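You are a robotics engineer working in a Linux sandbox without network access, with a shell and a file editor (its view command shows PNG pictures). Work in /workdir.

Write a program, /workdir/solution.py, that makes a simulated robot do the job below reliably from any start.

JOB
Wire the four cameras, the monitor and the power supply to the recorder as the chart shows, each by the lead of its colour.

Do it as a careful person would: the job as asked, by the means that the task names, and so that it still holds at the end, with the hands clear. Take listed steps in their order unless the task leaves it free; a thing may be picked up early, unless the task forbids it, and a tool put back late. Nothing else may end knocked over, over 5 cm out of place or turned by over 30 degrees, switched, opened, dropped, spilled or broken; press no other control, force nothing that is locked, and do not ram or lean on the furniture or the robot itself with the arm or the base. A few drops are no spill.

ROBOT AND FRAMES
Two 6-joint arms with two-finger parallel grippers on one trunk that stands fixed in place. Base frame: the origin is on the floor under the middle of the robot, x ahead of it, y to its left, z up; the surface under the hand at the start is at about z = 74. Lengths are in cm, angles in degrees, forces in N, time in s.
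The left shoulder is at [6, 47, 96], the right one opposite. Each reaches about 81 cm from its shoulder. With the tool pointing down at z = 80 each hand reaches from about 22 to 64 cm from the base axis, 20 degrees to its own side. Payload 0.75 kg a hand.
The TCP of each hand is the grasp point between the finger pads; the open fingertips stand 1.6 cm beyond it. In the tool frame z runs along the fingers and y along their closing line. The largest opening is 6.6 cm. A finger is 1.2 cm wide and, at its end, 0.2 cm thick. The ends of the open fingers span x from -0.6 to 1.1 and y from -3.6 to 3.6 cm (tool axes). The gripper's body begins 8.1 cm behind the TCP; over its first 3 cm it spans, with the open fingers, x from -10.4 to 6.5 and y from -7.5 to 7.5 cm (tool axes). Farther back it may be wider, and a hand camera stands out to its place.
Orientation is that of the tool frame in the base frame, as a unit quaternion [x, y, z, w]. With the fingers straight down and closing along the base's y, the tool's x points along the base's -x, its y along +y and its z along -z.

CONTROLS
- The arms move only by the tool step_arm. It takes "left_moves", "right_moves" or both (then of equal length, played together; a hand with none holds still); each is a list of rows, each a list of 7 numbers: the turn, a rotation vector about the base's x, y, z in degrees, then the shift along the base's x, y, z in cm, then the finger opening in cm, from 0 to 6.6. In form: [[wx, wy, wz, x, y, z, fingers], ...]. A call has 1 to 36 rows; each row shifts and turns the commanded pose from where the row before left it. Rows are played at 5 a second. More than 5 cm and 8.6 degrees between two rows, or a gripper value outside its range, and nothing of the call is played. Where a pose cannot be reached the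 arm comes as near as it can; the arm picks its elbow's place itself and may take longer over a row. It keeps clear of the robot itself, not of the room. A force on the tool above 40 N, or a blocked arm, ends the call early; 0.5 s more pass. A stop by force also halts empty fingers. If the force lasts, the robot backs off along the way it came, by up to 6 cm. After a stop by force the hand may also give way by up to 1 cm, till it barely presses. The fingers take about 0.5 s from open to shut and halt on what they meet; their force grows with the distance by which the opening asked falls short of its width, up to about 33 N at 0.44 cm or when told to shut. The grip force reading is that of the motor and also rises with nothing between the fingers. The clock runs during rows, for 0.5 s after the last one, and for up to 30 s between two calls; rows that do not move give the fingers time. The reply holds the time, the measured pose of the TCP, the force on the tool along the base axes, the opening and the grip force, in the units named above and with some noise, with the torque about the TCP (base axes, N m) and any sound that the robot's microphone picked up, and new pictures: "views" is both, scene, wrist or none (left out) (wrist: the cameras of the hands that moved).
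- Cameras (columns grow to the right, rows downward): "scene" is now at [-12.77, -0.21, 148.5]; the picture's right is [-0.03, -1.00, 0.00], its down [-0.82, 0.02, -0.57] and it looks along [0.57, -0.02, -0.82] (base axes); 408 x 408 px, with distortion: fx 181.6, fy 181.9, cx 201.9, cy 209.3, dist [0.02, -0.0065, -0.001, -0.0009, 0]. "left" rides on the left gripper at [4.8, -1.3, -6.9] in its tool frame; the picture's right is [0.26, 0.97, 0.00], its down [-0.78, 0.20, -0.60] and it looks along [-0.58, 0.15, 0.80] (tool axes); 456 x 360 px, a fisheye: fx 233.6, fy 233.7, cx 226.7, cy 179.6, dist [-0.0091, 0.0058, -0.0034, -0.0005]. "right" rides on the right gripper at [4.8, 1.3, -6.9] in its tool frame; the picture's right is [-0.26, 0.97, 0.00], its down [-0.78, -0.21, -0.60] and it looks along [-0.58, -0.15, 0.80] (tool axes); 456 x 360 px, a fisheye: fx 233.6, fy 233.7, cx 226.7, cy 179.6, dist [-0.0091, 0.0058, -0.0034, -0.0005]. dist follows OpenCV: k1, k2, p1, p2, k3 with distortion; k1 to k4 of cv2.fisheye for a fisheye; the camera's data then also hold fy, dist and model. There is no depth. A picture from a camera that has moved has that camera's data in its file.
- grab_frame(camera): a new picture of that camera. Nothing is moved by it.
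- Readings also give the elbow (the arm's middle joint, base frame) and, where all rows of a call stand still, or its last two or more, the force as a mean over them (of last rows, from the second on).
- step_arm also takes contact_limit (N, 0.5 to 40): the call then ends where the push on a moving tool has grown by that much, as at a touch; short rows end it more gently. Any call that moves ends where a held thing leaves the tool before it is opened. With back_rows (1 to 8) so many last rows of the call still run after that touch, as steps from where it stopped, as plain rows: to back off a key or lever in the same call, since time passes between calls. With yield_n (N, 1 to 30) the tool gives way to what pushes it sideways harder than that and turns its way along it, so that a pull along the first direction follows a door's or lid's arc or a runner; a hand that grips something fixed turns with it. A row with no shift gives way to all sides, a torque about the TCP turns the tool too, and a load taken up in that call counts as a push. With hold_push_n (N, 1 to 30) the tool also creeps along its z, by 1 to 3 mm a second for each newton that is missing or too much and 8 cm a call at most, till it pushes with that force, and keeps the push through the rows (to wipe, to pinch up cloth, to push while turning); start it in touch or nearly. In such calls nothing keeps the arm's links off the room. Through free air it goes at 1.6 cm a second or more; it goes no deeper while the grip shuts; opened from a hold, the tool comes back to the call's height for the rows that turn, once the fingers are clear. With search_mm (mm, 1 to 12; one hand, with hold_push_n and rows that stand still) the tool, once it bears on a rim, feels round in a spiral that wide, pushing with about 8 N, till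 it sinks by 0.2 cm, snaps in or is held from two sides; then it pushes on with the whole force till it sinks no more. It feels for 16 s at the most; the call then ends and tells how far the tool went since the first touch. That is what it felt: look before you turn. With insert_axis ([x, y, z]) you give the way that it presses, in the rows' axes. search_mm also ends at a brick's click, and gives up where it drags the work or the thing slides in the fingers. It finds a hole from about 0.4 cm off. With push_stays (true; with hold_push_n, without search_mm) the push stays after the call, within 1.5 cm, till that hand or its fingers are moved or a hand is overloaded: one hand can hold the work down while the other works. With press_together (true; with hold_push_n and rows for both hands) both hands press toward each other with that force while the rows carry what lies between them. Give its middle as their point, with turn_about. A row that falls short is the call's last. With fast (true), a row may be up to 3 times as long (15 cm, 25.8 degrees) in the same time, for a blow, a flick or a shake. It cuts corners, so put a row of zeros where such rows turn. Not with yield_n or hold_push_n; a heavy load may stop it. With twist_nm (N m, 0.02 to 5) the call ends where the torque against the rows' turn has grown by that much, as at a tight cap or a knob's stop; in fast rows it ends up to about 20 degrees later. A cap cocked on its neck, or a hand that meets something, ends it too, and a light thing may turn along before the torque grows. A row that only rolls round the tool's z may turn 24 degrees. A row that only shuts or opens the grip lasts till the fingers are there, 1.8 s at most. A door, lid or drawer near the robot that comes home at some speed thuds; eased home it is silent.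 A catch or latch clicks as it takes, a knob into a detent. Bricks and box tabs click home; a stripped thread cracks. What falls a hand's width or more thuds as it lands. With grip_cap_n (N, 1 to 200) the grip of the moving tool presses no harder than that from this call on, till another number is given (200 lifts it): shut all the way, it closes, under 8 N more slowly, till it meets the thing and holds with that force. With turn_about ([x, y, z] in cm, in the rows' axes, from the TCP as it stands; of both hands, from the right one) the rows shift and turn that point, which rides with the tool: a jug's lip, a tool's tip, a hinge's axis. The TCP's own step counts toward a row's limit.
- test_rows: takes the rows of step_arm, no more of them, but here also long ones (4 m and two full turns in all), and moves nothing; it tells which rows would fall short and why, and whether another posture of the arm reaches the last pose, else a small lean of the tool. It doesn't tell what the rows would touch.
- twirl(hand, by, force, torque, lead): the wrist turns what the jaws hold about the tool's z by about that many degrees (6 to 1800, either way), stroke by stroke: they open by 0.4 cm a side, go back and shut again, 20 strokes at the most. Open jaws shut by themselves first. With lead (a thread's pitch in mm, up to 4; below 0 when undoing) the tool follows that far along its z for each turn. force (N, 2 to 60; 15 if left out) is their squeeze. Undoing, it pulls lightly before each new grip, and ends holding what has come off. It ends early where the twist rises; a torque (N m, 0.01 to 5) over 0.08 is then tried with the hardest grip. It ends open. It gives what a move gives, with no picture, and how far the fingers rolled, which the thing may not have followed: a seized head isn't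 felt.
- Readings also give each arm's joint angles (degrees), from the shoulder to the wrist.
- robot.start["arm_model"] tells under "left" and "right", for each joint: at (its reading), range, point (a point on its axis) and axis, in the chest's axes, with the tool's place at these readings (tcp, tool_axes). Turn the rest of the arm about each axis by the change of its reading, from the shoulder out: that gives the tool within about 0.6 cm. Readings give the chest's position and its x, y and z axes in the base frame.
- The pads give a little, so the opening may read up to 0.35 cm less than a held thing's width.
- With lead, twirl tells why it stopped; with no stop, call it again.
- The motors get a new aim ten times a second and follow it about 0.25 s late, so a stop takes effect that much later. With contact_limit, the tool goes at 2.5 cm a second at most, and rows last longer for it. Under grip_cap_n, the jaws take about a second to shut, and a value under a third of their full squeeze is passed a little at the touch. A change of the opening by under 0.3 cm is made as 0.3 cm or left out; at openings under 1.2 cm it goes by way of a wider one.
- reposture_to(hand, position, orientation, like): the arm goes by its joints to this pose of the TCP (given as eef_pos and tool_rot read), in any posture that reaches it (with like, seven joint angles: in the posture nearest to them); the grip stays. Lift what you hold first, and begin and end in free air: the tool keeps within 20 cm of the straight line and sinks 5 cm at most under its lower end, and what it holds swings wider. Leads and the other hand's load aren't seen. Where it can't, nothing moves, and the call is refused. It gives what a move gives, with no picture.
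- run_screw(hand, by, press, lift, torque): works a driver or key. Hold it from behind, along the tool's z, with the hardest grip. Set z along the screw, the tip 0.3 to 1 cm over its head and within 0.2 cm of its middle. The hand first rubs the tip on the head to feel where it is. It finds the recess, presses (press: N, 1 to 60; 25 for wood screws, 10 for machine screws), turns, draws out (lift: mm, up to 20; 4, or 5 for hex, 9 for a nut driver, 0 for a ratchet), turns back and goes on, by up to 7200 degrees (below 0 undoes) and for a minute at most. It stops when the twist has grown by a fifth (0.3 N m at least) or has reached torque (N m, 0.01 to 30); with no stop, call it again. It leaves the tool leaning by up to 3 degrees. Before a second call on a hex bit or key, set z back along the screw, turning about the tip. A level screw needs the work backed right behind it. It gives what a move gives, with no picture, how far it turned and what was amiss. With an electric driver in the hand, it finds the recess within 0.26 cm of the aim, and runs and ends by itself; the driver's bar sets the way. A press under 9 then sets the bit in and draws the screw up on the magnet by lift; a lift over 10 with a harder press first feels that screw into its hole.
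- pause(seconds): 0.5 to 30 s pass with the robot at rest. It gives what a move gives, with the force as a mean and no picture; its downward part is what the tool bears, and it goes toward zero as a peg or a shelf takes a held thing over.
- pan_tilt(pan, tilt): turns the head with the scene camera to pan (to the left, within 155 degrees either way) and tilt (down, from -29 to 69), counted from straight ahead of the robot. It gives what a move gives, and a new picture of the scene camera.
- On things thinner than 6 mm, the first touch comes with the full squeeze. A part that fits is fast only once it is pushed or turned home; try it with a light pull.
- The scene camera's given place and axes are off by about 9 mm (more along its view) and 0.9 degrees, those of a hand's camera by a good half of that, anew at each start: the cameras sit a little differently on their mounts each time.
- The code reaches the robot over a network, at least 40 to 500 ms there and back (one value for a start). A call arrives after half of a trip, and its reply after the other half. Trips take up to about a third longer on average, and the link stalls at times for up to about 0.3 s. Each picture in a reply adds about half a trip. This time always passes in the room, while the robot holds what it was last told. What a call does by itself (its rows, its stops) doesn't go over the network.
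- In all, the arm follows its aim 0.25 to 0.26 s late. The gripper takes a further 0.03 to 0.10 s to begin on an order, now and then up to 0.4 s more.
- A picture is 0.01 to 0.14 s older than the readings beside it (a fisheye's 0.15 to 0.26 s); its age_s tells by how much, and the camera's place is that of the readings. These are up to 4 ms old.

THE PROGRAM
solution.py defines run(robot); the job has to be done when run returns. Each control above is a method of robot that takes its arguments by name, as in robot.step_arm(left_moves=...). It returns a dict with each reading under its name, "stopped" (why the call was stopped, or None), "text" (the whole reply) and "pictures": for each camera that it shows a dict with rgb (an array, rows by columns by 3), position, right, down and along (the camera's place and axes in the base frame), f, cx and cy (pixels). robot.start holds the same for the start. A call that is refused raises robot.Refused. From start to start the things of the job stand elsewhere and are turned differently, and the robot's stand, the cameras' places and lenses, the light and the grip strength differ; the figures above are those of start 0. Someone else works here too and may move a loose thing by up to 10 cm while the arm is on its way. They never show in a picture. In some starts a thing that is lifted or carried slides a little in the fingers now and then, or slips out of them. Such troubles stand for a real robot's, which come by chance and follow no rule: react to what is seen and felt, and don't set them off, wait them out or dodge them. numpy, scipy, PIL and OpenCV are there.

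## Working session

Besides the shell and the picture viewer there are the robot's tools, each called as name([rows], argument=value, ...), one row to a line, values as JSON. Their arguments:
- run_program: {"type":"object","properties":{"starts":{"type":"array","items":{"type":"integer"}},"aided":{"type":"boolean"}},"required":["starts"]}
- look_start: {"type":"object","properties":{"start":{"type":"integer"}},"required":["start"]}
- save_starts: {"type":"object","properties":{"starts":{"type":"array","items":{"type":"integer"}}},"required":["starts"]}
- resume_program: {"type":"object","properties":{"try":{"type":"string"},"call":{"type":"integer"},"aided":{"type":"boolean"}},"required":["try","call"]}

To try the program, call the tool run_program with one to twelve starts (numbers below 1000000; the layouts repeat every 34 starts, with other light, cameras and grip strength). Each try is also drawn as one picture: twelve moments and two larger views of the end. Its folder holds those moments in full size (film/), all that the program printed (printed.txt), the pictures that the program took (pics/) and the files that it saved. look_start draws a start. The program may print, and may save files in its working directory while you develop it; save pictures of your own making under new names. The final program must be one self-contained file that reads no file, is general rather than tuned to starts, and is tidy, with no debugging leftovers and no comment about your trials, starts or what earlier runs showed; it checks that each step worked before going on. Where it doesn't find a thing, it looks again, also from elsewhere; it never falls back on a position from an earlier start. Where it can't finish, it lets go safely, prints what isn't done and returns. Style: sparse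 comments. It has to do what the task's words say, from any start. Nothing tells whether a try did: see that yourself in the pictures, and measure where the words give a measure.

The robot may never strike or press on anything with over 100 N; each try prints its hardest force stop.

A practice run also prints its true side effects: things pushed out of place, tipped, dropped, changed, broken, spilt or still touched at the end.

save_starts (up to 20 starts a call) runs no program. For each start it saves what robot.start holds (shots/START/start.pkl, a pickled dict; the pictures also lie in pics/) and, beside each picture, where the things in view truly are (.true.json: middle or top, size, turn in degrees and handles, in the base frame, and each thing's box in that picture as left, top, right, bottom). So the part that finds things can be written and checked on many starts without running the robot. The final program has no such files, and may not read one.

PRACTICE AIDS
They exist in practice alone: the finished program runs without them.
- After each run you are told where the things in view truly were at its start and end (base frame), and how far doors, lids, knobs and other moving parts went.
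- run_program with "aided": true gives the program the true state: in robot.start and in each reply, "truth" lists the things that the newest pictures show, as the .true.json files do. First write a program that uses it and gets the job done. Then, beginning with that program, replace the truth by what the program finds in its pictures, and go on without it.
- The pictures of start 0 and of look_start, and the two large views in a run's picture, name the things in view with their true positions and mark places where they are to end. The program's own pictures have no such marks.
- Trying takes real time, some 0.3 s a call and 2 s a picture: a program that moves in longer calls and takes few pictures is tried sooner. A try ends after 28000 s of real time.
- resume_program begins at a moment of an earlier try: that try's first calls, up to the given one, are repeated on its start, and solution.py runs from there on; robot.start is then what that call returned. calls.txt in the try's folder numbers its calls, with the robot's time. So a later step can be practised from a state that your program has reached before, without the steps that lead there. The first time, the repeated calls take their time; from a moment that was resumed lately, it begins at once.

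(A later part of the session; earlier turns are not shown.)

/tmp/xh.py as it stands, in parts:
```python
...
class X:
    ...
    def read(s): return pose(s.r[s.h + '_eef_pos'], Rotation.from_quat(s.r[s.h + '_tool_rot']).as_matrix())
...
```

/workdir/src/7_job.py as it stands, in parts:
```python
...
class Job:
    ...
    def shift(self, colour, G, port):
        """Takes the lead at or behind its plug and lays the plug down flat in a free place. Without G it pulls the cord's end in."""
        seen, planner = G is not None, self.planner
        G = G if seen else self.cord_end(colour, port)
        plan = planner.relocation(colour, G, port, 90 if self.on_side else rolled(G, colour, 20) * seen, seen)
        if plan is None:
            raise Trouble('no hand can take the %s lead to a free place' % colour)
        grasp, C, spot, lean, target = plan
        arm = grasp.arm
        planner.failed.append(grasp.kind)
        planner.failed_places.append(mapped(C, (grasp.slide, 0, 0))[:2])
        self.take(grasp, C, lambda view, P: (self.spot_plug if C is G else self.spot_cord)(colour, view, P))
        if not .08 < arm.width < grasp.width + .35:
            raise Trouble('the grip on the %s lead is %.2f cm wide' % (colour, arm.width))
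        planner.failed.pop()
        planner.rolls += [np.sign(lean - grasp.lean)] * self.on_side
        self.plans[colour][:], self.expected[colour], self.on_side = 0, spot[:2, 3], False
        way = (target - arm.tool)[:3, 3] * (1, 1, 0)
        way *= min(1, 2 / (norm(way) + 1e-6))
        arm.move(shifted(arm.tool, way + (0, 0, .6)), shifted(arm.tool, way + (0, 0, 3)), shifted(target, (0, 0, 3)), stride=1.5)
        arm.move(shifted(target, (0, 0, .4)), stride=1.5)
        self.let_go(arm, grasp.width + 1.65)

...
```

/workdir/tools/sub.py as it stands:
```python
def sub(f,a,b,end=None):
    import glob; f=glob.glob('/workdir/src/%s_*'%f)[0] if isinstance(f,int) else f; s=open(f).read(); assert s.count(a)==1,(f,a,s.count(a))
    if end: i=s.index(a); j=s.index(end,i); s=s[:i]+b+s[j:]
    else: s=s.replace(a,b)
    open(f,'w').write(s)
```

```bash
cd /workdir && mkdir -p backup && cp -r /tmp/final_048.py /tmp/final_051.py /tmp/src_051 /tmp/src_052 backup/
ls -la runs/053_start*/log.pkl; python3 - <<'EOF'
exec(open('tools/sub.py').read())
sub(7, "        planner.rolls += [np.sign(lean - grasp.lean)] * self.on_side\n", "        if self.on_side:\n            planner.rolls.append(np.sign(lean - grasp.lean))\n")
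EOF
grep -E '== advance|!!|choose|secure| shift |upset|plug_in' runs/053_start114/trace.txt | cut -c1-170 | head -220
```

```text
-rw-r--r-- 1 agent agent 19159606 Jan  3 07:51 runs/053_start2/log.pkl
 20   33 secure () -> None order yel bla blu whi red gre
 20   33     upset blue [-13.40 -21.75 0.80 | -90 -0 0] black 0.62 top 0.62
 20   33     upset red [-15.95 20.55 0.80 | 90 -0 0] black 0.81 top 0.81
 20   33     upset green [-21.80 24.15 0.80 | 90 -0 0] white 0.64 top 0.64
 20   33 choose () -> yellow order yel bla blu whi red gre
 20   33 == advance yellow CAM C 0
 34   57 shift (yellow [-2.05 -12.33 0.53 | -72 0 1] CAM C) -> None
 34   57 == advance yellow CAM C 0
 57  103 plug_in (held 1.28 CAM C False) -> None
 62  111 secure () -> None order yel bla blu whi red gre
 62  111     upset black [-9.50 -32.85 0.80 | -80 -0 0] blue 0.64 top 0.64
 62  111     upset blue [-13.40 -21.75 0.80 | -90 -0 0] black 1.34 top 0.55
 62  111     upset red [-16.10 20.55 0.80 | 90 -0 0] black 0.79 top 0.79
 62  111     upset green [-21.80 24.30 0.80 | 90 -0 0] white 0.59 top 0.59
 62  111 choose () -> yellow order yel bla blu whi red gre
 62  111 == advance yellow CH 4 0
 77  136 shift (yellow [-5.78 19.80 0.51 | 70 0 -1] CH 4) -> None
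 77  136 == advance yellow CH 4 0
104  187 plug_in (held 1.28 CH 4 False) -> None
109  196 secure () -> None order yel bla blu whi red gre
109  196     upset black [-9.50 -32.85 0.80 | -70 -0 0] blue 0.58 top 0.58
109  196     upset blue [-13.70 -22.05 0.80 | -60 -0 0] black 1.59 top 0.78
109  196     upset red [-15.95 19.05 0.80 | 70 -0 0] black 0.67 top 0.00
109  196     upset red [-15.95 19.05 0.80 | 70 -0 0] blue 0.80 top 0.35
109  196 choose () -> white order whi yel bla blu red gre
109  196 == advance white monitor 0
121  220 !! plug_in (held 1.88 monitor False) the white plug sits badly in the fingers
125  228 == advance white monitor 1
151  265 !! plug_in (held 1.88 monitor False) the white plug sits badly in the fingers
155  272 == advance white monitor 2
169  294 shift (white [-7.83 30.98 0.47 | 5 -0 14] monitor) -> None
169  294 == advance white monitor 0
181  312 !! plug_in (held 1.88 monitor False) the white plug sits badly in the fingers
185  319 == advance white monitor 1
222  385 !! plug_in (held 1.88 monitor False) the white plug sits badly in the fingers
226  392 == advance white monitor 2
245  418 !! shift (white None monitor) the white lead is not in sight
250  426 secure () -> None order whi yel bla blu red gre
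250  426     upset black [-9.80 -32.10 0.80 | -70 -0 0] blue 0.54 top 0.54
250  426     upset blue [-13.70 -22.05 0.80 | -60 -0 0] black 1.51 top 0.76
250  426     upset red [-15.95 19.05 0.80 | 70 -0 0] black 0.99 top 0.45
250  426     upset red [-15.95 19.05 0.80 | 70 -0 0] blue 0.87 top 0.29
250  426 choose () -> white order whi yel bla blu red gre
250  426 == advance white VIDEO 0
270  456 !! shift (white None VIDEO) the white lead is not in sight
270  456 == advance white VIDEO 1
290  485 !! shift (white None VIDEO) the white lead is not in sight
295  493 secure () -> None order whi yel bla blu red gre
295  493     upset black [-9.80 -32.25 0.80 | -70 -0 0] blue 0.56 top 0.56
295  493     upset blue [-13.70 -22.05 0.80 | -60 -0 0] black 0.64 top 0.34
295  493     upset red [-15.95 19.05 0.80 | 70 -0 0] blue 0.83 top 0.28
295  493 choose () -> green order gre whi yel bla blu red
295  493 == advance green CAM B 0
308  515 !! plug_in (held 1.30 CAM B False) the green plug sits badly in the fingers
312  522 == advance green CAM B 1
323  536 !! plug_in (held 1.28 CAM B False) the green plug sits badly in the fingers
327  543 == advance green CAM B 2
341  561 shift (green [-8.05 18.16 0.64 | 23 -5 -8] CAM B) -> None
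341  561 == advance green CAM B 0
375  618 plug_in (held 1.28 CAM B False) -> None
380  627 secure () -> None order gre whi yel bla blu red
380  627     upset black [-9.80 -32.25 0.80 | -70 -0 0] blue 0.56 top 0.56
380  627     upset blue [-13.70 -22.05 0.80 | -60 -0 0] black 0.74 top 0.07
380  627     upset red [-16.10 19.20 0.80 | 70 -0 0] blue 1.36 top 0.11
380  627 choose () -> green order gre whi yel bla blu red
380  627 == advance green CH 1 0
391  646 !! take (<left p28 l0 f0 s0.0 o2.6> [-22.57 -15.69 0.52 | -89 0 -3] ) the left hand was held up
394  650 == advance green CH 1 1
405  675 !! take (<left p35 l0 f0 s0.0 o2.1> [-22.63 -15.07 0.80 | -90 -4 -6] ) the left hand was held up
408  679 == advance green CH 1 2
423  713 shift (green [-22.60 -14.66 2.49 | -88 3 78] CH 1) -> None
423  713 == advance green CH 1 0
435  735 !! plug_in (held 1.28 CH 1 False) the green plug sits badly in the fingers
439  741 == advance green CH 1 1
503  860 !! plug_in (held 1.28 CH 1 False) the green plug does not go into CH 1
505  866 == advance green CH 1 2
521  893 shift (green [-12.92 -2.62 0.62 | -41 -0 1] CH 1) -> None
521  893 == advance green CH 1 0
530  913 !! take (<left p12 l26 f0 s-0.3 o2.6> [-14.52 -1.55 1.67 | -46 -2 -4] ) the left hand was held up
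533  918 == advance green CH 1 1
547  937 !! plug_in (held 1.28 CH 1 False) the green plug sits badly in the fingers
557  953 secure () -> None order gre whi yel bla blu red
557  953     upset red [-16.70 21.75 0.80 | 80 -0 0] black 0.71 top 0.71
557  953 choose () -> black order bla gre whi yel blu red
557  953 == advance black supply 0
581  990 plug_in (held 1.10 supply False) -> None
586  998 secure () -> None order bla gre whi yel blu red
586  998     upset black [-16.85 4.35 0.80 | 90 -0 0] blue 1.06 top 0.49
586  998 choose () -> blue order blu bla gre whi yel red
586  998 == advance blue CAM D 0
609 1042 plug_in (held 1.28 CAM D False) -> None
614 1050 secure () -> None order blu bla gre whi yel red
614 1050 choose () -> blue order blu bla gre whi yel red
614 1050 == advance blue CH 3 0
625 1067 !! plug_in (held 1.33 CH 3 False) the blue plug sits badly in the fingers
629 1074 == advance blue CH 3 1
655 1122 plug_in (held 1.30 CH 3 False) -> None
660 1130 secure () -> None order blu bla gre whi yel red
660 1130     upset black [-19.70 -2.55 0.80 | 120 -0 0] red 1.32 top 0.09
660 1130 choose () -> red order red blu bla gre whi yel
660 1130 == advance red CAM A 0
688 1174 plug_in (held 1.28 CAM A False) -> None
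693 1183 secure () -> None order red blu bla gre whi yel
693 1183 choose () -> red order red blu bla gre whi yel
693 1183 == advance red CH 2 0
708 1208 !! plug_in (held 1.30 CH 2 False) the red plug sits badly in the fingers
712 1215 == advance red CH 2 1
745 1268 plug_in (held 1.28 CH 2 False) -> None
750 1277 secure () -> None order red blu bla gre whi yel
750 1277 choose () -> black order bla red blu gre whi yel
750 1277 == advance black 48 V 0
756 1296 !! take (<right p28 l-26 f0 s0.0 o2.4> [-18.98 -1.84 0.71 | 130 -7 -26] ) there is no room for the hand
758 1300 == advance black 48 V 1
761 1305 !! take (<right p12 l-33 f0 s-0.3 o2.4> [-18.99 -2.42 1.37 | 122 -9 47] ) there is no room for the hand
763 1307 == advance black 48 V 2
780 1341 shift (black [-19.33 -2.53 1.38 | 126 -5 45] 48 V) -> None
780 1341 == advance black 48 V 0
797 1379 shift (black [-19.88 -0.72 0.81 | 160 -2 36] 48 V) -> None
797 1379 == advance black 48 V 0
808 1398 !! shift (black [-18.50 -1.40 0.76 | 168 -4 26] 48 V) the grip on the black lead is 1.54 cm wide
811 1403 == advance black 48 V 1
828 1429 shift (black [-18.45 -1.19 0.95 | 164 -4 22] 48 V) -> None
828 1429 == advance black 48 V 0
833 1443 !! take (<right p5 l0 f0 s0.0 o2.0> [-9.35 -25.95 0.30 | 90 -0 0] ) the black lead is not where it seemed to be
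835 1446 == advance black 48 V 1
844 1462 !! shift (black [-16.24 -0.69 0.81 | 175 -6 34] 48 V) the grip on the black lead is 0.00 cm wide
863 1496 secure () -> None order bla red blu gre whi yel
863 1496 choose () -> black order bla red blu gre whi yel
863 1496 == advance black 48 V 0
876 1520 shift (black [-17.24 -0.96 0.77 | 177 1 27] 48 V) -> None
876 1520 == advance black 48 V 0
882 1540 !! take (<right p35 l0 f0 s0.2 o2.4> [-11.90 -3.92 0.62 | 3 2 -10] ) the black plug is not where it seemed to be
884 1544 == advance black 48 V 1
924 1618 shift (black None 48 V) -> None
924 1618 == advance black 48 V 0
932 1639 !! take (<right p20 l-6 f0 s0.0 o2.4> [-10.75 -7.84 0.79 | 173 -1 10] ) the black plug is not where it seemed to be
935 1649 == advance black 48 V 1
939 1667 !! take (<right p12 l0 f0 s-0.3 o2.4> [-11.02 -7.65 0.68 | -163 5 4] ) the black plug is not where it seemed to be
941 1674 == advance black 48 V 2
948 1693 !! take (<right p20 l0 f180 s0.0 o2.6> [-10.81 -7.66 0.65 | -163 -5 -2] ) the black plug is not where it seemed to be
951 1699 == advance black 48 V 3
966 1726 shift (black [-10.64 -7.62 0.55 | -165 5 -3] 48 V) -> None
966 1726 == advance black 48 V 0
973 1743 !! take (<right p12 l26 f0 s-0.3 o2.4> [-12.16 -10.40 0.62 | -131 5 36] ) the black plug is not where it seemed to be
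981 1764 secure () -> None order bla red blu gre whi yel
981 1764 choose () -> green order gre bla red blu whi yel
981 1764 == advance green CH 1 0
1006 1805 shift (green [-13.70 -22.79 0.78 | -88 -1 0] CH 1) -> None
1006 1805 == advance green CH 1 0
1015 1826 !! take (<left p28 l0 f0 s-0.3 o2.6> [-17.11 -17.40 0.60 | -66 0 1] ) there is no room for the hand
1018 1832 == advance green CH 1 1
1043 1867 !! plug_in (held 1.28 CH 1 False) the green plug does not go into CH 1
1047 1875 == advance green CH 1 2
1070 1918 shift (green [-3.91 -7.22 0.47 | -16 -4 -5] CH 1) -> None
1070 1918 == advance green CH 1 0
1083 1950 !! plug_in (held 1.42 CH 1 False) the green plug sits badly in the fingers
1087 1956 == advance green CH 1 1
1103 1988 shift (green [-11.30 -8.32 1.34 | -23 -3 -77] CH 1) -> None
1103 1988 == advance green CH 1 0
1128 2032 plug_in (held 1.30 CH 1 False) -> None
1133 2040 secure () -> None order gre bla red blu whi yel
1133 2040 choose () -> white order whi gre bla red blu yel
1133 2040 == advance white monitor 0
1153 2070 !! shift (white None monitor) the white lead is not in sight
1153 2070 == advance white monitor 1
1173 2099 !! shift (white None monitor) the white lead is not in sight
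1178 2106 secure () -> None order whi gre bla red blu yel
1178 2106 choose () -> white order whi gre bla red blu yel
1178 2106 == advance white VIDEO 0
1198 2136 !! shift (white None VIDEO) the white lead is not in sight
1198 2136 == advance white VIDEO 1
1218 2165 !! shift (white None VIDEO) the white lead is not in sight
1238 2198 secure () -> None order whi gre bla red blu yel
1238 2198 choose () -> white order whi gre bla red blu yel
1238 2198 == advance white monitor 0
1259 2228 !! take (<right p5 l-6 f180 s0.0 o2.0> [-4.40 -13.65 0.30 | 90 -0 0] ) the white lead is not where it seemed to be
```

View /workdir/runs/053_start114/film.png

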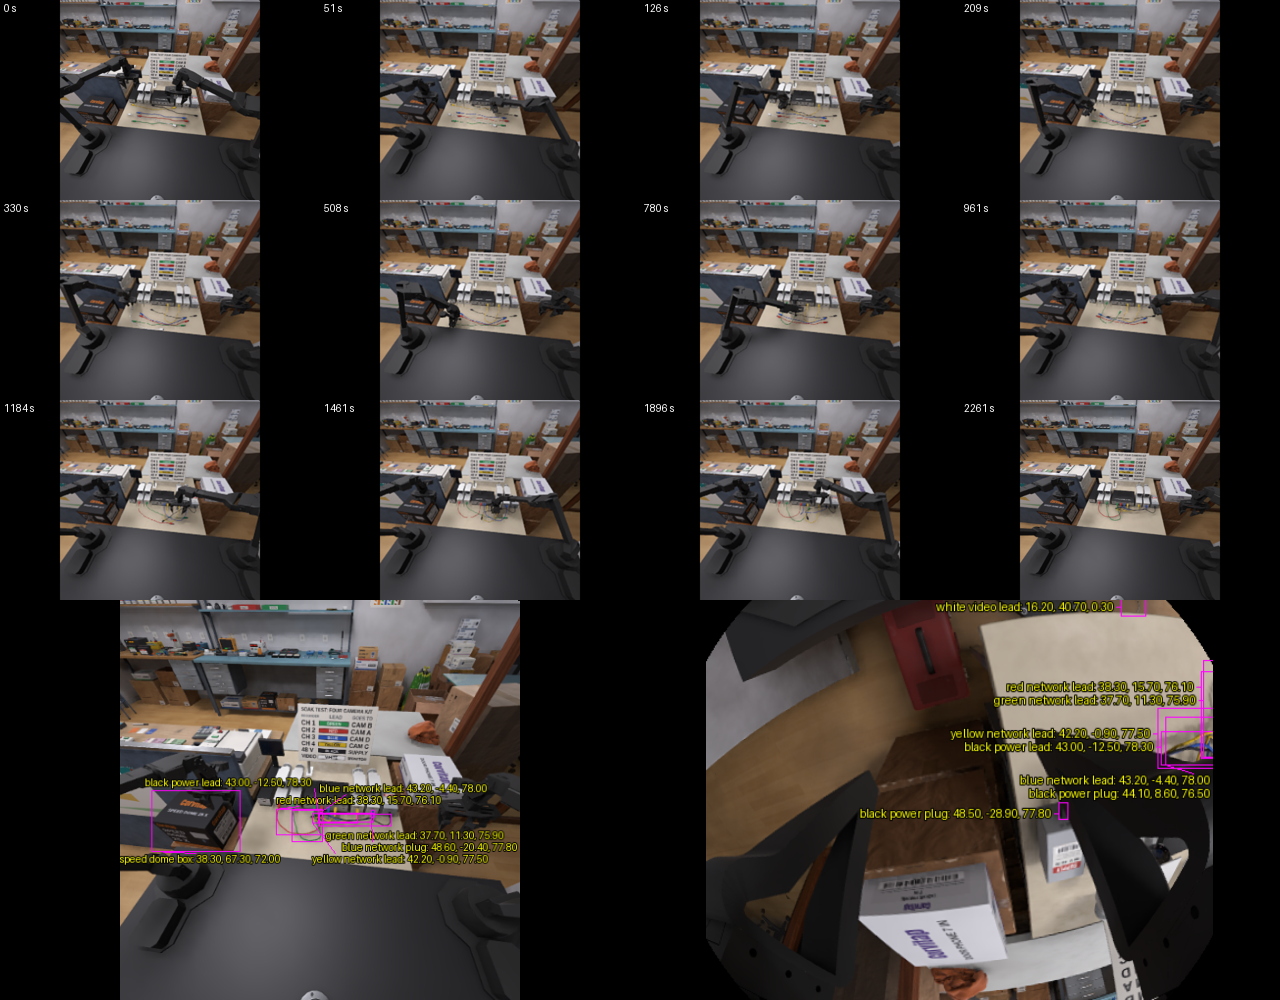

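```bash
cd /workdir && sed -n 1,22p runs/053_start114/trace.txt | cut -c1-170; echo; awk '$1>=62 && $1<=226' runs/053_start114/trace.txt | grep -v -E 'PRINT|went since|upset' | sed -E 's/ +/ /g; s/score //' | cut -c1-200
```

```text
  4    9   view 0 left [-18.24 16.13 17.18 | 3 12 0] edges 127 bias [ 0.    0.    0.01  0.   -0.01  0.02]
  6   11   view 1 left [-11.38 10.27 8.82 | -1 25 -1] edges 117 bias [-0.06  0.05 -0.02 -0.1   0.15 -0.42]
  8   14   view 2 left [-14.83 19.79 16.32 | 1 -11 1] edges 97 bias [ 0.08  0.    0.03 -0.07 -0.01  0.04]
  8   14 survey (-12 20) -> 
 11   20   view 3 right [-16.70 -15.50 16.03 | -3 10 1] edges 109 bias [ 0.01 -0.01 -0.02  0.01  0.06  0.01]
 13   23   view 4 right [-11.03 -10.26 9.07 | 0 25 -0] edges 110 bias [-0.02 -0.    0.05  0.03  0.03 -0.08]
 15   26   view 5 right [-14.85 -19.60 16.06 | -1 -10 -1] edges 77 bias [ 0.01 -0.02 -0.12 -0.07  0.01  0.15]
 15   26 survey (-12 -20) -> 
 17   28   view 6 right [-19.91 -17.96 17.50 | 1 -10 1] edges 116 bias [ 0.02 -0.07 -0.02  0.15  0.04  0.23]
 17   28 survey (-17 -18) -> 
 20   33   view 7 left [-20.04 18.60 16.81 | -0 -10 0] edges 139 bias [ 0.06  0.03  0.02 -0.16  0.08 -0.12]
 20   33 survey (-17 18) -> 
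 20   33 secure () -> None order yel bla blu whi red gre
 20   33     upset blue [-13.40 -21.75 0.80 | -90 -0 0] black 0.62 top 0.62
 20   33     upset red [-15.95 20.55 0.80 | 90 -0 0] black 0.81 top 0.81
 20   33     upset green [-21.80 24.15 0.80 | 90 -0 0] white 0.64 top 0.64
 20   33 choose () -> yellow order yel bla blu whi red gre
 20   33 == advance yellow CAM C 0
 23   40   view 8 right [-10.18 -12.87 16.67 | -0 -10 -1] edges 92 bias [-0.02 -0.01 -0.04 -0.17 -0.05 -0.02]
 23   40 survey (-2.30 -12.45) -> 
 23   40     fit v8 yellow [-2.05 -12.33 0.53 | -72 0 1] score 0.93 (m 0.88 f 0.99 s 0.00 sh 1.00)  
 23   40 find (yellow CAM C) -> ([-2.05 -12.33 0.53 | -72 0 1] CAM C)

 62 111 view 17 left [-20.18 18.34 17.03 | -0 -10 0] edges 141 bias [ 0.05 0.01 0.1 -0.13 -0.01 -0.07]
 62 111 survey (-17 18) -> 
 62 111 secure () -> None order yel bla blu whi red gre
 62 111 choose () -> yellow order yel bla blu whi red gre
 62 111 == advance yellow CH 4 0
 64 114 view 18 left [-14.80 21.04 16.95 | 0 -10 -0] edges 100 bias [0.03 0.01 0. 0.04 0.04 0.07]
 64 114 survey (-11.65 21.16) -> 
 64 114 fit v18 yellow [-5.78 19.80 0.51 | 70 0 -1] 0.99 (m 0.98 f 0.99 s 0.00 sh 1.00) true [-5.7 20.2 1.2] 70 0
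 64 114 find (yellow CH 4) -> ([-5.78 19.80 0.51 | 70 0 -1] CH 4)
 64 114 direct (yellow [-5.78 19.80 0.51 | 70 0 -1] CH 4 9) -> None
 64 114 relocation (yellow [-5.78 19.80 0.51 | 70 0 -1] CH 4 0 True) -> (<left p5 l0 f0 s-2.6 o2.0> [-5.78 19.80 0.51 | 70 0 -1] [-7.00 2.00 0.57 | 70 -0 0] -6 [-7.95 -0.14 1.58 | -109 -5 -174])
 66 119 view 19 left [-5.90 17.40 6.74 | 70 6 -1] edges 81 bias [ 0.31 -0.01 -0.02 0.09 -0.54 -0.24]
 66 119 fit v19 yellow [-5.77 19.79 0.47 | 70 -1 -1] 0.93 (m 0.86 f 1.00 s 0.00 sh 1.00) 
 68 121 view 20 left [-6.45 17.53 3.47 | 70 5 -0] edges 50 bias [ 0.25 0. -0.02 0.04 -0.43 -0.36]
 68 121 fit v20 yellow [-5.81 19.61 0.72 | 71 -3 -2] 0.95 (m 0.92 f 1.00 s 0.01 sh 1.00) 
 71 125 . stopped in row 1 (left hand): the force on the tool passed its limit at 40 N (the readings are from after the 
 72 126 take (<left p5 l0 f0 s-2.6 o2.0> [-5.78 19.80 0.51 | 70 0 -1] ) -> [-5.81 19.61 0.72 | 71 -3 -2] width 0.61 tool [-5.69 19.66 1.26 | 71 -0 -0]
 77 136 shift (yellow [-5.78 19.80 0.51 | 70 0 -1] CH 4) -> None
 77 136 == advance yellow CH 4 0
 79 139 view 21 left [-9.61 2.10 18.47 | 1 -12 -1] edges 159 bias [ 0.15 0.12 -0.04 0.03 0.17 0.29]
 79 139 survey (-7.00 2.00) -> 
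 79 139 fit v21 yellow [-3.70 2.27 0.47 | 15 -5 -0] 0.91 (m 0.86 f 1.00 s 0.02 sh 1.00) 
 79 139 fit v21 yellow [-3.81 -16.93 2.66 | 0 0 -26] 0.62 (m 0.47 f 0.78 s 0.01 sh 0.59) 
 79 139 fit v21 yellow [-6.32 -16.31 2.59 | 158 -6 22] 0.59 (m 0.63 f 0.61 s 0.01 sh 1.00) 
 79 139 fit v21 yellow [-15.54 -12.14 0.62 | 147 6 -48] 0.56 (m 0.58 f 0.61 s 0.01 sh 1.00) 
 79 139 find (yellow CH 4) -> ([-3.70 2.27 0.47 | 15 -5 -0] CH 4)
 79 139 direct (yellow [-3.70 2.27 0.47 | 15 -5 -0] CH 4 9) -> <right p35 l6 f0 s0.0 o2.6>
 83 156 view 22 right [-4.42 1.96 6.38 | 11 35 7] edges 221 bias [-0.02 -0.05 0.13 0.19 0.11 -0.08]
 83 156 fit v22 yellow [-3.74 2.27 0.58 | 15 -3 -1] 0.92 (m 0.85 f 1.00 s 0.00 sh 1.00) 
 86 159 view 23 right [-4.24 1.99 3.33 | 11 35 7] edges 120 bias [-0.03 -0.03 0.12 0.11 0.11 -0.07]
 86 159 fit v23 yellow [-3.61 2.27 0.54 | 15 -5 -2] 0.97 (m 0.93 f 1.00 s 0.00 sh 1.00) 
 89 162 take (<right p35 l6 f0 s0.0 o2.6> [-3.70 2.27 0.47 | 15 -5 -0] ) -> [-3.61 2.27 0.54 | 15 -5 -2] width 1.28 tool [-3.46 2.41 0.68 | 15 0 0]
 89 162 pick (yellow [-3.70 2.27 0.47 | 15 -5 -0] <right p35 l6 f0 s0.0 o2.6>) -> held 1.28
 91 166 view 24 right [-9.69 -5.58 6.56 | 0 25 -1] edges 49 bias [ 0. 0.03 0.05 0.04 0.02 -0.07]
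 91 166 fit v24 yellow [-9.54 -5.64 5.19 | -2 -13 -1] 0.96 (m 0.95 f 1.00 s 0.00 sh 0.47) shows 10.3 
 91 166 fit_for (CH 4 ) -> True tip [ 0.16 0.04 -0.16] rel [ 2. 37. -0.]
 93 168 view 25 right [-4.96 -5.40 6.32 | 1 37 0] edges 131 bias [-0.03 -0.01 0.04 0.08 0.02 -0.12]
 93 168 fit v25 yellow [-4.49 -5.43 5.00 | 0 -1 0] 0.94 (m 0.95 f 0.95 s 0.00 sh 0.47) shows 9.2 
 97 178 enter (CH 4) -> True 0.01 0.07 0.68 | -0.00 0.52 0.59 | -0.00 -0.18 0.33 | 0.24 -0.07 0.10
101 183 . heard: snap stopped in row 4 (right hand): the arm was blocked; the commanded pose is now the measured one
102 184 push_home () -> True 0.59 -0.07 0.00 | 0.80 -0.09 0.02 | 1.12 -0.08 0.12 | 1.34 -0.11 0.12 <-1 3 1>! | 1.32 -0.09 0.13 <-0 3 0>
104 187 plug_in (held 1.28 CH 4 False) -> None
106 190 view 26 right [-19.95 -17.74 18.12 | -1 -9 0] edges 98 bias [ 0.03 -0.03 -0.05 0.13 0. 0.2 ]
106 190 survey (-17 -18) -> 
109 196 view 27 left [-20.15 18.42 16.86 | -0 -10 1] edges 140 bias [-0.03 0.01 0.04 -0.08 0.21 -0.04]
109 196 survey (-17 18) -> 
109 196 secure () -> None order yel bla blu whi red gre
109 196 choose () -> white order whi yel bla blu red gre
109 196 == advance white monitor 0
111 198 view 28 left [-18.36 25.69 16.89 | -0 -11 -0] edges 109 bias [-0.12 0.05 0.02 -0.13 0.15 -0.01]
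111 198 survey (-15.20 31.20) -> 
111 198 fit v28 white [-15.33 30.66 0.39 | 76 1 1] 0.90 (m 0.86 f 0.94 s 0.00 sh 1.00) true [-15.3 30.6 1.2] 77 0
111 198 find (white monitor) -> ([-15.33 30.66 0.39 | 76 1 1] monitor)
111 198 direct (white [-15.33 30.66 0.39 | 76 1 1] monitor 9) -> <left p12 l0 f0 s-0.3 o3.2>
114 204 view 29 left [-15.18 30.14 6.50 | 76 12 -1] edges 26 bias [ 0.2 -0.16 0.01 0.14 -0.43 -0.49]
114 204 fit v29 white [-15.35 30.57 0.59 | 77 -0 -0] 0.82 (m 0.81 f 1.00 s 0.16 sh 1.00) true [-15.2 30.6 1.1] 77 0
116 209 view 30 left [-15.61 30.39 3.38 | 78 12 0] edges 0 bias [0. 0. 0. 0. 0. 0.]
116 209 fit v30 white [-15.58 30.77 0.53 | 78 1 1] 0.90 (m 0.81 f 1.00 s 0.02 sh 1.00) true [-15.2 30.6 1.1] 77 0
118 215 . stopped in row 2 (left hand): the force on the tool passed its limit at 59 N (the readings are from after the 
119 216 take (<left p12 l0 f0 s-0.3 o3.2> [-15.33 30.66 0.39 | 76 1 1] ) -> [-15.58 30.77 0.53 | 78 1 1] width 1.88 tool [-15.41 30.70 1.37 | 78 -0 -0]
119 216 pick (white [-15.33 30.66 0.39 | 76 1 1] <left p12 l0 f0 s-0.3 o3.2>) -> held 1.88
121 220 view 31 left [-10.05 32.46 7.18 | 0 9 -0] edges 43 bias [-0.23 0. -0.12 -0.04 0.51 -0.07]
121 220 fit v31 white [-9.34 32.53 5.89 | 0 32 0] 0.50 (m 0.52 f 0.51 s 0.00 sh 0.63) shows 10.2 true [-10. 32.7 5.9] 0 -2
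121 220 fit_for (monitor ) -> False tip [-0.87 -0.08 0.21] rel [ -0. -23. -1.]
121 220 !! plug_in (held 1.88 monitor False) the white plug sits badly in the fingers
125 228 lay (held 1.88 monitor) -> None
125 228 == advance white monitor 1
127 230 view 32 left [-16.75 25.92 17.61 | 0 -9 -0] edges 92 bias [-0.09 0.02 0.04 -0.1 0.11 0.16]
127 230 survey (-14.50 26.00) -> 
127 230 fit v32 white [-15.18 29.17 0.38 | 12 2 -3] 0.86 (m 0.74 f 1.00 s 0.00 sh 1.00) true [-15.3 29.2 1. ] 11 0
127 230 find (white monitor) -> ([-15.18 29.17 0.38 | 12 2 -3] monitor)
127 230 direct (white [-15.18 29.17 0.38 | 12 2 -3] monitor 9) -> <left p12 l0 f0 s-0.3 o3.2>
130 236 view 33 left [-16.07 29.10 6.29 | 11 11 0] edges 57 bias [-0.09 -0.09 -0.07 -0.02 0.27 -0.14]
130 236 fit v33 white [-15.10 29.19 0.52 | 12 -1 -1] 0.91 (m 0.85 f 1.00 s 0.03 sh 1.00) true [-15.3 29.2 1. ] 11 0
132 238 view 34 left [-15.44 29.01 3.44 | 13 12 0] edges 56 bias [-0.09 -0.07 -0.08 0.05 0.22 -0.08]
132 238 fit v34 white [-15.14 29.13 0.62 | 13 -3 1] 0.89 (m 0.83 f 0.96 s 0.00 sh 1.00) true [-15.3 29.2 1. ] 11 0
133 240 . stopped in row 5 (left hand): the force on the tool passed its limit at 40 N (the readings are from after the 
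135 242 . stopped in row 1 (left hand): the force on the tool passed its limit at 46 N (the readings are from after the 
136 243 take (<left p12 l0 f0 s-0.3 o3.2> [-15.18 29.17 0.38 | 12 2 -3] ) -> [-15.14 29.13 0.62 | 13 -3 1] width 1.88 tool [-14.94 28.68 1.29 | 12 1 -1]
136 243 pick (white [-15.18 29.17 0.38 | 12 2 -3] <left p12 l0 f0 s-0.3 o3.2>) -> held 1.88
138 246 view 35 left [-10.00 32.62 7.09 | 0 15 -0] edges 40 bias [-0.17 0.02 -0.12 -0.04 0.48 -0.06]
138 246 fit v35 white [-10.18 32.65 5.92 | -1 -1 0] 0.73 (m 0.64 f 0.84 s 0.00 sh 0.63) shows 10.8 true [-9.9 32.8 5.8] -1 2
138 246 fit_for (monitor ) -> True tip [ 0.18 -0.03 -0.41] rel [ 1. 15. -0.]
140 248 view 36 left [-3.94 32.50 5.64 | 1 16 -0] edges 0 bias [0. 0. 0. 0. 0. 0.]
140 248 fit v36 white [-4.03 32.51 4.40 | 0 1 -0] 0.70 (m 0.53 f 0.88 s 0.00 sh 0.65) shows 9.5 true [-4.1 32.8 4.2] 0 2
142 253 enter (monitor) -> True 0.07 -0.27 0.62 | 0.33 -0.30 0.60
145 257 . stopped in row 3 (left hand): the force on the tool passed its limit at 40 N (the readings are from after the 
147 260 push_home () -> False 0.38 -0.32 0.42 | 0.68 -0.32 0.18 | 0.90 -0.32 -0.03! | 1.41 -0.36 -0.03 <-0 4 -1> | 1.30 -0.33 0.01 <-0 3 -0>
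151 265 view 37 left [-8.57 32.45 8.27 | 1 19 -1] edges 51 bias [-0.28 0.02 -0.06 -0.23 0.31 -0.24]
151 265 fit v37 white [-9.35 32.51 7.63 | 1 2 -1] 0.75 (m 0.66 f 0.94 s 0.07 sh 0.73) shows 10.8 true [-9.1 32.6 7.6] 1 3
151 265 fit_for (monitor ) -> False tip [ 0.86 -0.1 -0.98] rel [-0. 17. -0.]
151 265 !! plug_in (held 1.88 monitor False) the white plug sits badly in the fingers
155 272 lay (held 1.88 monitor) -> None
155 272 == advance white monitor 2
157 274 view 38 left [-11.08 25.85 17.89 | 1 -9 -0] edges 82 bias [-0.02 0.03 0.03 -0.02 0.07 0.15]
157 274 survey (-8.50 30.00) -> 
157 274 fit v38 white [-7.83 30.98 0.47 | 5 -0 14] 0.91 (m 0.86 f 0.99 s 0.00 sh 1.00) true [-8. 30.8 0.9] 4 0
157 274 find (white monitor) -> ([-7.83 30.98 0.47 | 5 -0 14] monitor)
157 274 relocation (white [-7.83 30.98 0.47 | 5 -0 14] monitor 0 True) -> (<left p5 l0 f0 s-2.6 o2.0> [-7.83 30.98 0.47 | 5 -0 14] [-10.00 26.00 0.57 | 5 -0 0] 0 [-12.33 25.80 1.57 | -175 -5 180])
160 278 view 39 left [-10.14 30.66 6.49 | 5 5 -0] edges 47 bias [-0.1 0.02 -0.02 0. 0.27 -0.03]
160 278 fit v39 white [-7.84 30.91 0.48 | 5 -1 -1] 0.88 (m 0.79 f 1.00 s 0.00 sh 0.98) true [-8. 30.8 0.9] 4 0
162 283 view 40 left [-10.23 30.94 3.43 | 5 5 -0] edges 46 bias [-0.08 0.03 -0.06 -0. 0.28 -0.12]
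162 283 fit v40 white [-7.82 30.90 0.51 | 5 -2 -1] 0.91 (m 0.87 f 0.96 s 0.00 sh 0.74) true [-8. 30.8 0.9] 4 0
164 286 . stopped in row 3 (left hand): the force on the tool passed its limit at 42 N (the readings are from after the 
165 287 take (<left p5 l0 f0 s-2.6 o2.0> [-7.83 30.98 0.47 | 5 -0 14] ) -> [-7.82 30.90 0.51 | 5 -2 -1] width 0.61 tool [-7.99 31.17 1.20 | 5 0 0]
169 294 shift (white [-7.83 30.98 0.47 | 5 -0 14] monitor) -> None
169 294 == advance white monitor 0
171 296 view 41 left [-12.82 25.64 17.36 | 0 -10 -0] edges 82 bias [-0.01 0.02 0.02 -0.05 0.03 0.15]
171 296 survey (-10.00 26.00) -> 
171 296 fit v41 white [-9.76 26.54 0.41 | 2 -8 1] 0.86 (m 0.89 f 0.99 s 0.12 sh 1.00) true [-9.9 26.4 1. ] 1 -6
171 296 fit v41 white [-21.27 26.21 0.45 | 28 2 -12] 0.50 (m 0.47 f 0.67 s 0.11 sh 1.00) true [-9.9 26.4 1. ] 1 -6
171 296 find (white monitor) -> ([-9.76 26.54 0.41 | 2 -8 1] monitor)
171 296 direct (white [-9.76 26.54 0.41 | 2 -8 1] monitor 9) -> <left p20 l0 f0 s0.0 o3.2>
174 303 view 42 left [-9.85 26.50 6.57 | 2 11 -0] edges 46 bias [-0.15 -0.01 -0.05 -0.01 0.32 0.06]
174 303 fit v42 white [-9.80 26.47 0.68 | 1 -7 -3] 0.95 (m 0.91 f 1.00 s 0.00 sh 1.00) true [-9.9 26.4 1. ] 1 -6
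176 305 view 43 left [-9.84 26.48 3.43 | 1 20 0] edges 41 bias [-0.1 -0.02 -0.08 0.03 0.27 -0.03]
176 305 fit v43 white [-9.89 26.44 0.81 | 2 -8 -1] 0.93 (m 0.94 f 0.92 s 0.00 sh 1.00) true [-9.9 26.4 1. ] 1 -6
178 308 . stopped in row 3 (left hand): the force on the tool passed its limit at 46 N (the readings are from after the 
179 309 take (<left p20 l0 f0 s0.0 o3.2> [-9.76 26.54 0.41 | 2 -8 1] ) -> [-9.89 26.44 0.81 | 2 -8 -1] width 1.88 tool [-9.81 26.52 1.29 | 2 1 0]
179 309 pick (white [-9.76 26.54 0.41 | 2 -8 1] <left p20 l0 f0 s0.0 o3.2>) -> held 1.88
181 312 view 44 left [-9.18 32.23 7.44 | -0 18 -1] edges 38 bias [-0.21 0.03 -0.08 -0.23 0.25 -0.22]
181 312 fit v44 white [-9.49 32.26 6.25 | -1 -11 -1] 0.70 (m 0.59 f 0.84 s 0.01 sh 0.57) shows 11.2 true [-9.1 32.4 6.2] -1 -8
181 312 fit_for (monitor ) -> False tip [ 0.47 -0.04 -0.3 ] rel [ 0. 29. 1.]
181 312 !! plug_in (held 1.88 monitor False) the white plug sits badly in the fingers
185 319 lay (held 1.88 monitor) -> None
185 319 == advance white monitor 1
187 322 view 45 left [-11.29 25.82 17.81 | 0 -9 0] edges 82 bias [ 0. 0.01 0.06 -0.1 -0.02 0.12]
187 322 survey (-8.50 30.00) -> 
187 322 fit v45 white [-7.81 31.01 0.44 | 7 -0 12] 0.88 (m 0.80 f 0.99 s 0.00 sh 1.00) true [-8. 30.8 0.9] 8 -1
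187 322 fit v45 white [-21.96 26.46 1.54 | -139 -1 78] 0.71 (m 0.86 f 0.71 s 0.14 sh 0.44) true [-8. 30.8 0.9] 8 -1
187 322 find (white monitor) -> ([-7.81 31.01 0.44 | 7 -0 12] monitor)
187 322 direct (white [-7.81 31.01 0.44 | 7 -0 12] monitor 9) -> <left p12 l0 f0 s-0.3 o3.2>
190 331 view 46 left [-8.14 31.01 6.50 | 7 12 -0] edges 49 bias [-0.09 -0.03 -0.04 0.02 0.21 -0.04]
190 331 fit v46 white [-7.95 30.93 0.68 | 8 -3 10] 0.92 (m 0.85 f 1.00 s 0.00 sh 1.00) true [-8. 30.8 0.9] 8 -1
192 333 view 47 left [-8.63 30.69 3.33 | 5 11 12] edges 53 bias [-0.02 -0.08 -0.1 0.09 0.15 -0.13]
192 333 fit v47 white [-7.92 30.87 0.62 | 9 -4 2] 0.82 (m 0.89 f 0.77 s 0.00 sh 1.00) true [-8.1 30.8 0.9] 8 -1
195 337 . stopped in row 1 (left hand): the force on the tool passed its limit at 48 N (the readings are from after the 
196 338 take (<left p12 l0 f0 s-0.3 o3.2> [-7.81 31.01 0.44 | 7 -0 12] ) -> [-7.92 30.87 0.62 | 9 -4 2] width 1.88 tool [-7.56 30.47 1.22 | 8 1 -0]
196 338 pick (white [-7.81 31.01 0.44 | 7 -0 12] <left p12 l0 f0 s-0.3 o3.2>) -> held 1.88
198 340 view 48 left [-9.07 32.43 7.58 | 1 17 -1] edges 37 bias [-0.19 0.03 -0.06 -0.2 0.26 -0.17]
198 340 fit v48 white [-9.24 32.45 6.44 | -1 3 -1] 0.53 (m 0.50 f 0.70 s 0.13 sh 0.65) shows 9.7 true [-8.9 32.5 6.2] 0 3
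198 340 fit_for (monitor ) -> True tip [ 0.22 -0.03 -0.45] rel [ 1. 15. 0.]
200 343 view 49 left [-4.21 32.59 5.38 | 1 14 0] edges 0 bias [0. 0. 0. 0. 0. 0.]
200 343 fit v49 white [-4.51 32.65 4.28 | -0 -2 0] 0.74 (m 0.52 f 0.97 s 0.00 sh 0.63) shows 9.9 true [-4.3 32.8 4. ] 0 0
207 359 enter (monitor) -> False 0.10 -0.32 -0.27 | -1.22 -0.29 -1.10 | -0.40 -0.11 0.45 | -0.42 -0.04 0.24 | -0.41 -0.00 0.12 | -0.38 0.01 -0.03 | -0.40 0.04 -0.16 | -0.40 0.21 -0.42 | -0.41 0.16 -0.
210 362 view 50 left [-8.93 32.34 6.82 | 1 16 -0] edges 39 bias [-0.16 0.03 -0.05 -0.09 0.31 -0.13]
210 362 fit v50 white [-9.19 32.32 5.73 | -2 2 -1] 0.68 (m 0.65 f 0.75 s 0.01 sh 0.65) shows 9.8 true [-8.8 32.4 5.5] 0 3
210 362 fit_for (monitor ) -> True tip [ 0.29 0.03 -0.49] rel [ 2. 15. 1.]
212 365 view 51 left [-4.15 32.37 6.09 | 2 16 1] edges 31 bias [-0.15 0.03 -0.06 -0.07 0.19 -0.11]
212 365 fit v51 white [-4.41 32.35 5.06 | -0 3 -0] 0.68 (m 0.57 f 0.81 s 0.00 sh 0.66) shows 10.4 true [-4.2 32.5 4.8] 2 2
219 382 enter (monitor) -> False -2.77 0.48 -1.16 | -0.54 -0.19 0.33 | -0.52 -0.13 0.25 | -0.52 -0.10 0.12 | -0.53 -0.08 -0.02 | -0.51 0.12 -0.17 | -0.52 0.10 -0.37 <-1 -1 2> | -0.51 0.20 -0.52
222 385 view 52 left [-8.69 32.53 6.81 | 2 12 0] edges 47 bias [-0.12 0.01 -0.02 -0.2 0.19 -0.11]
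222 385 fit v52 white [-9.08 32.48 5.98 | -0 4 -1] 0.83 (m 0.77 f 0.90 s 0.00 sh 0.66) shows 10.4 true [-8.8 32.6 5.5] 2 0
222 385 fit_for (monitor ) -> False tip [ 0.28 0.07 -0.76] rel [3. 9. 2.]
222 385 !! plug_in (held 1.88 monitor False) the white plug sits badly in the fingers
225 390 . heard: thud, thud 
226 392 lay (held 1.88 monitor) -> None
226 392 == advance white monitor 2
```

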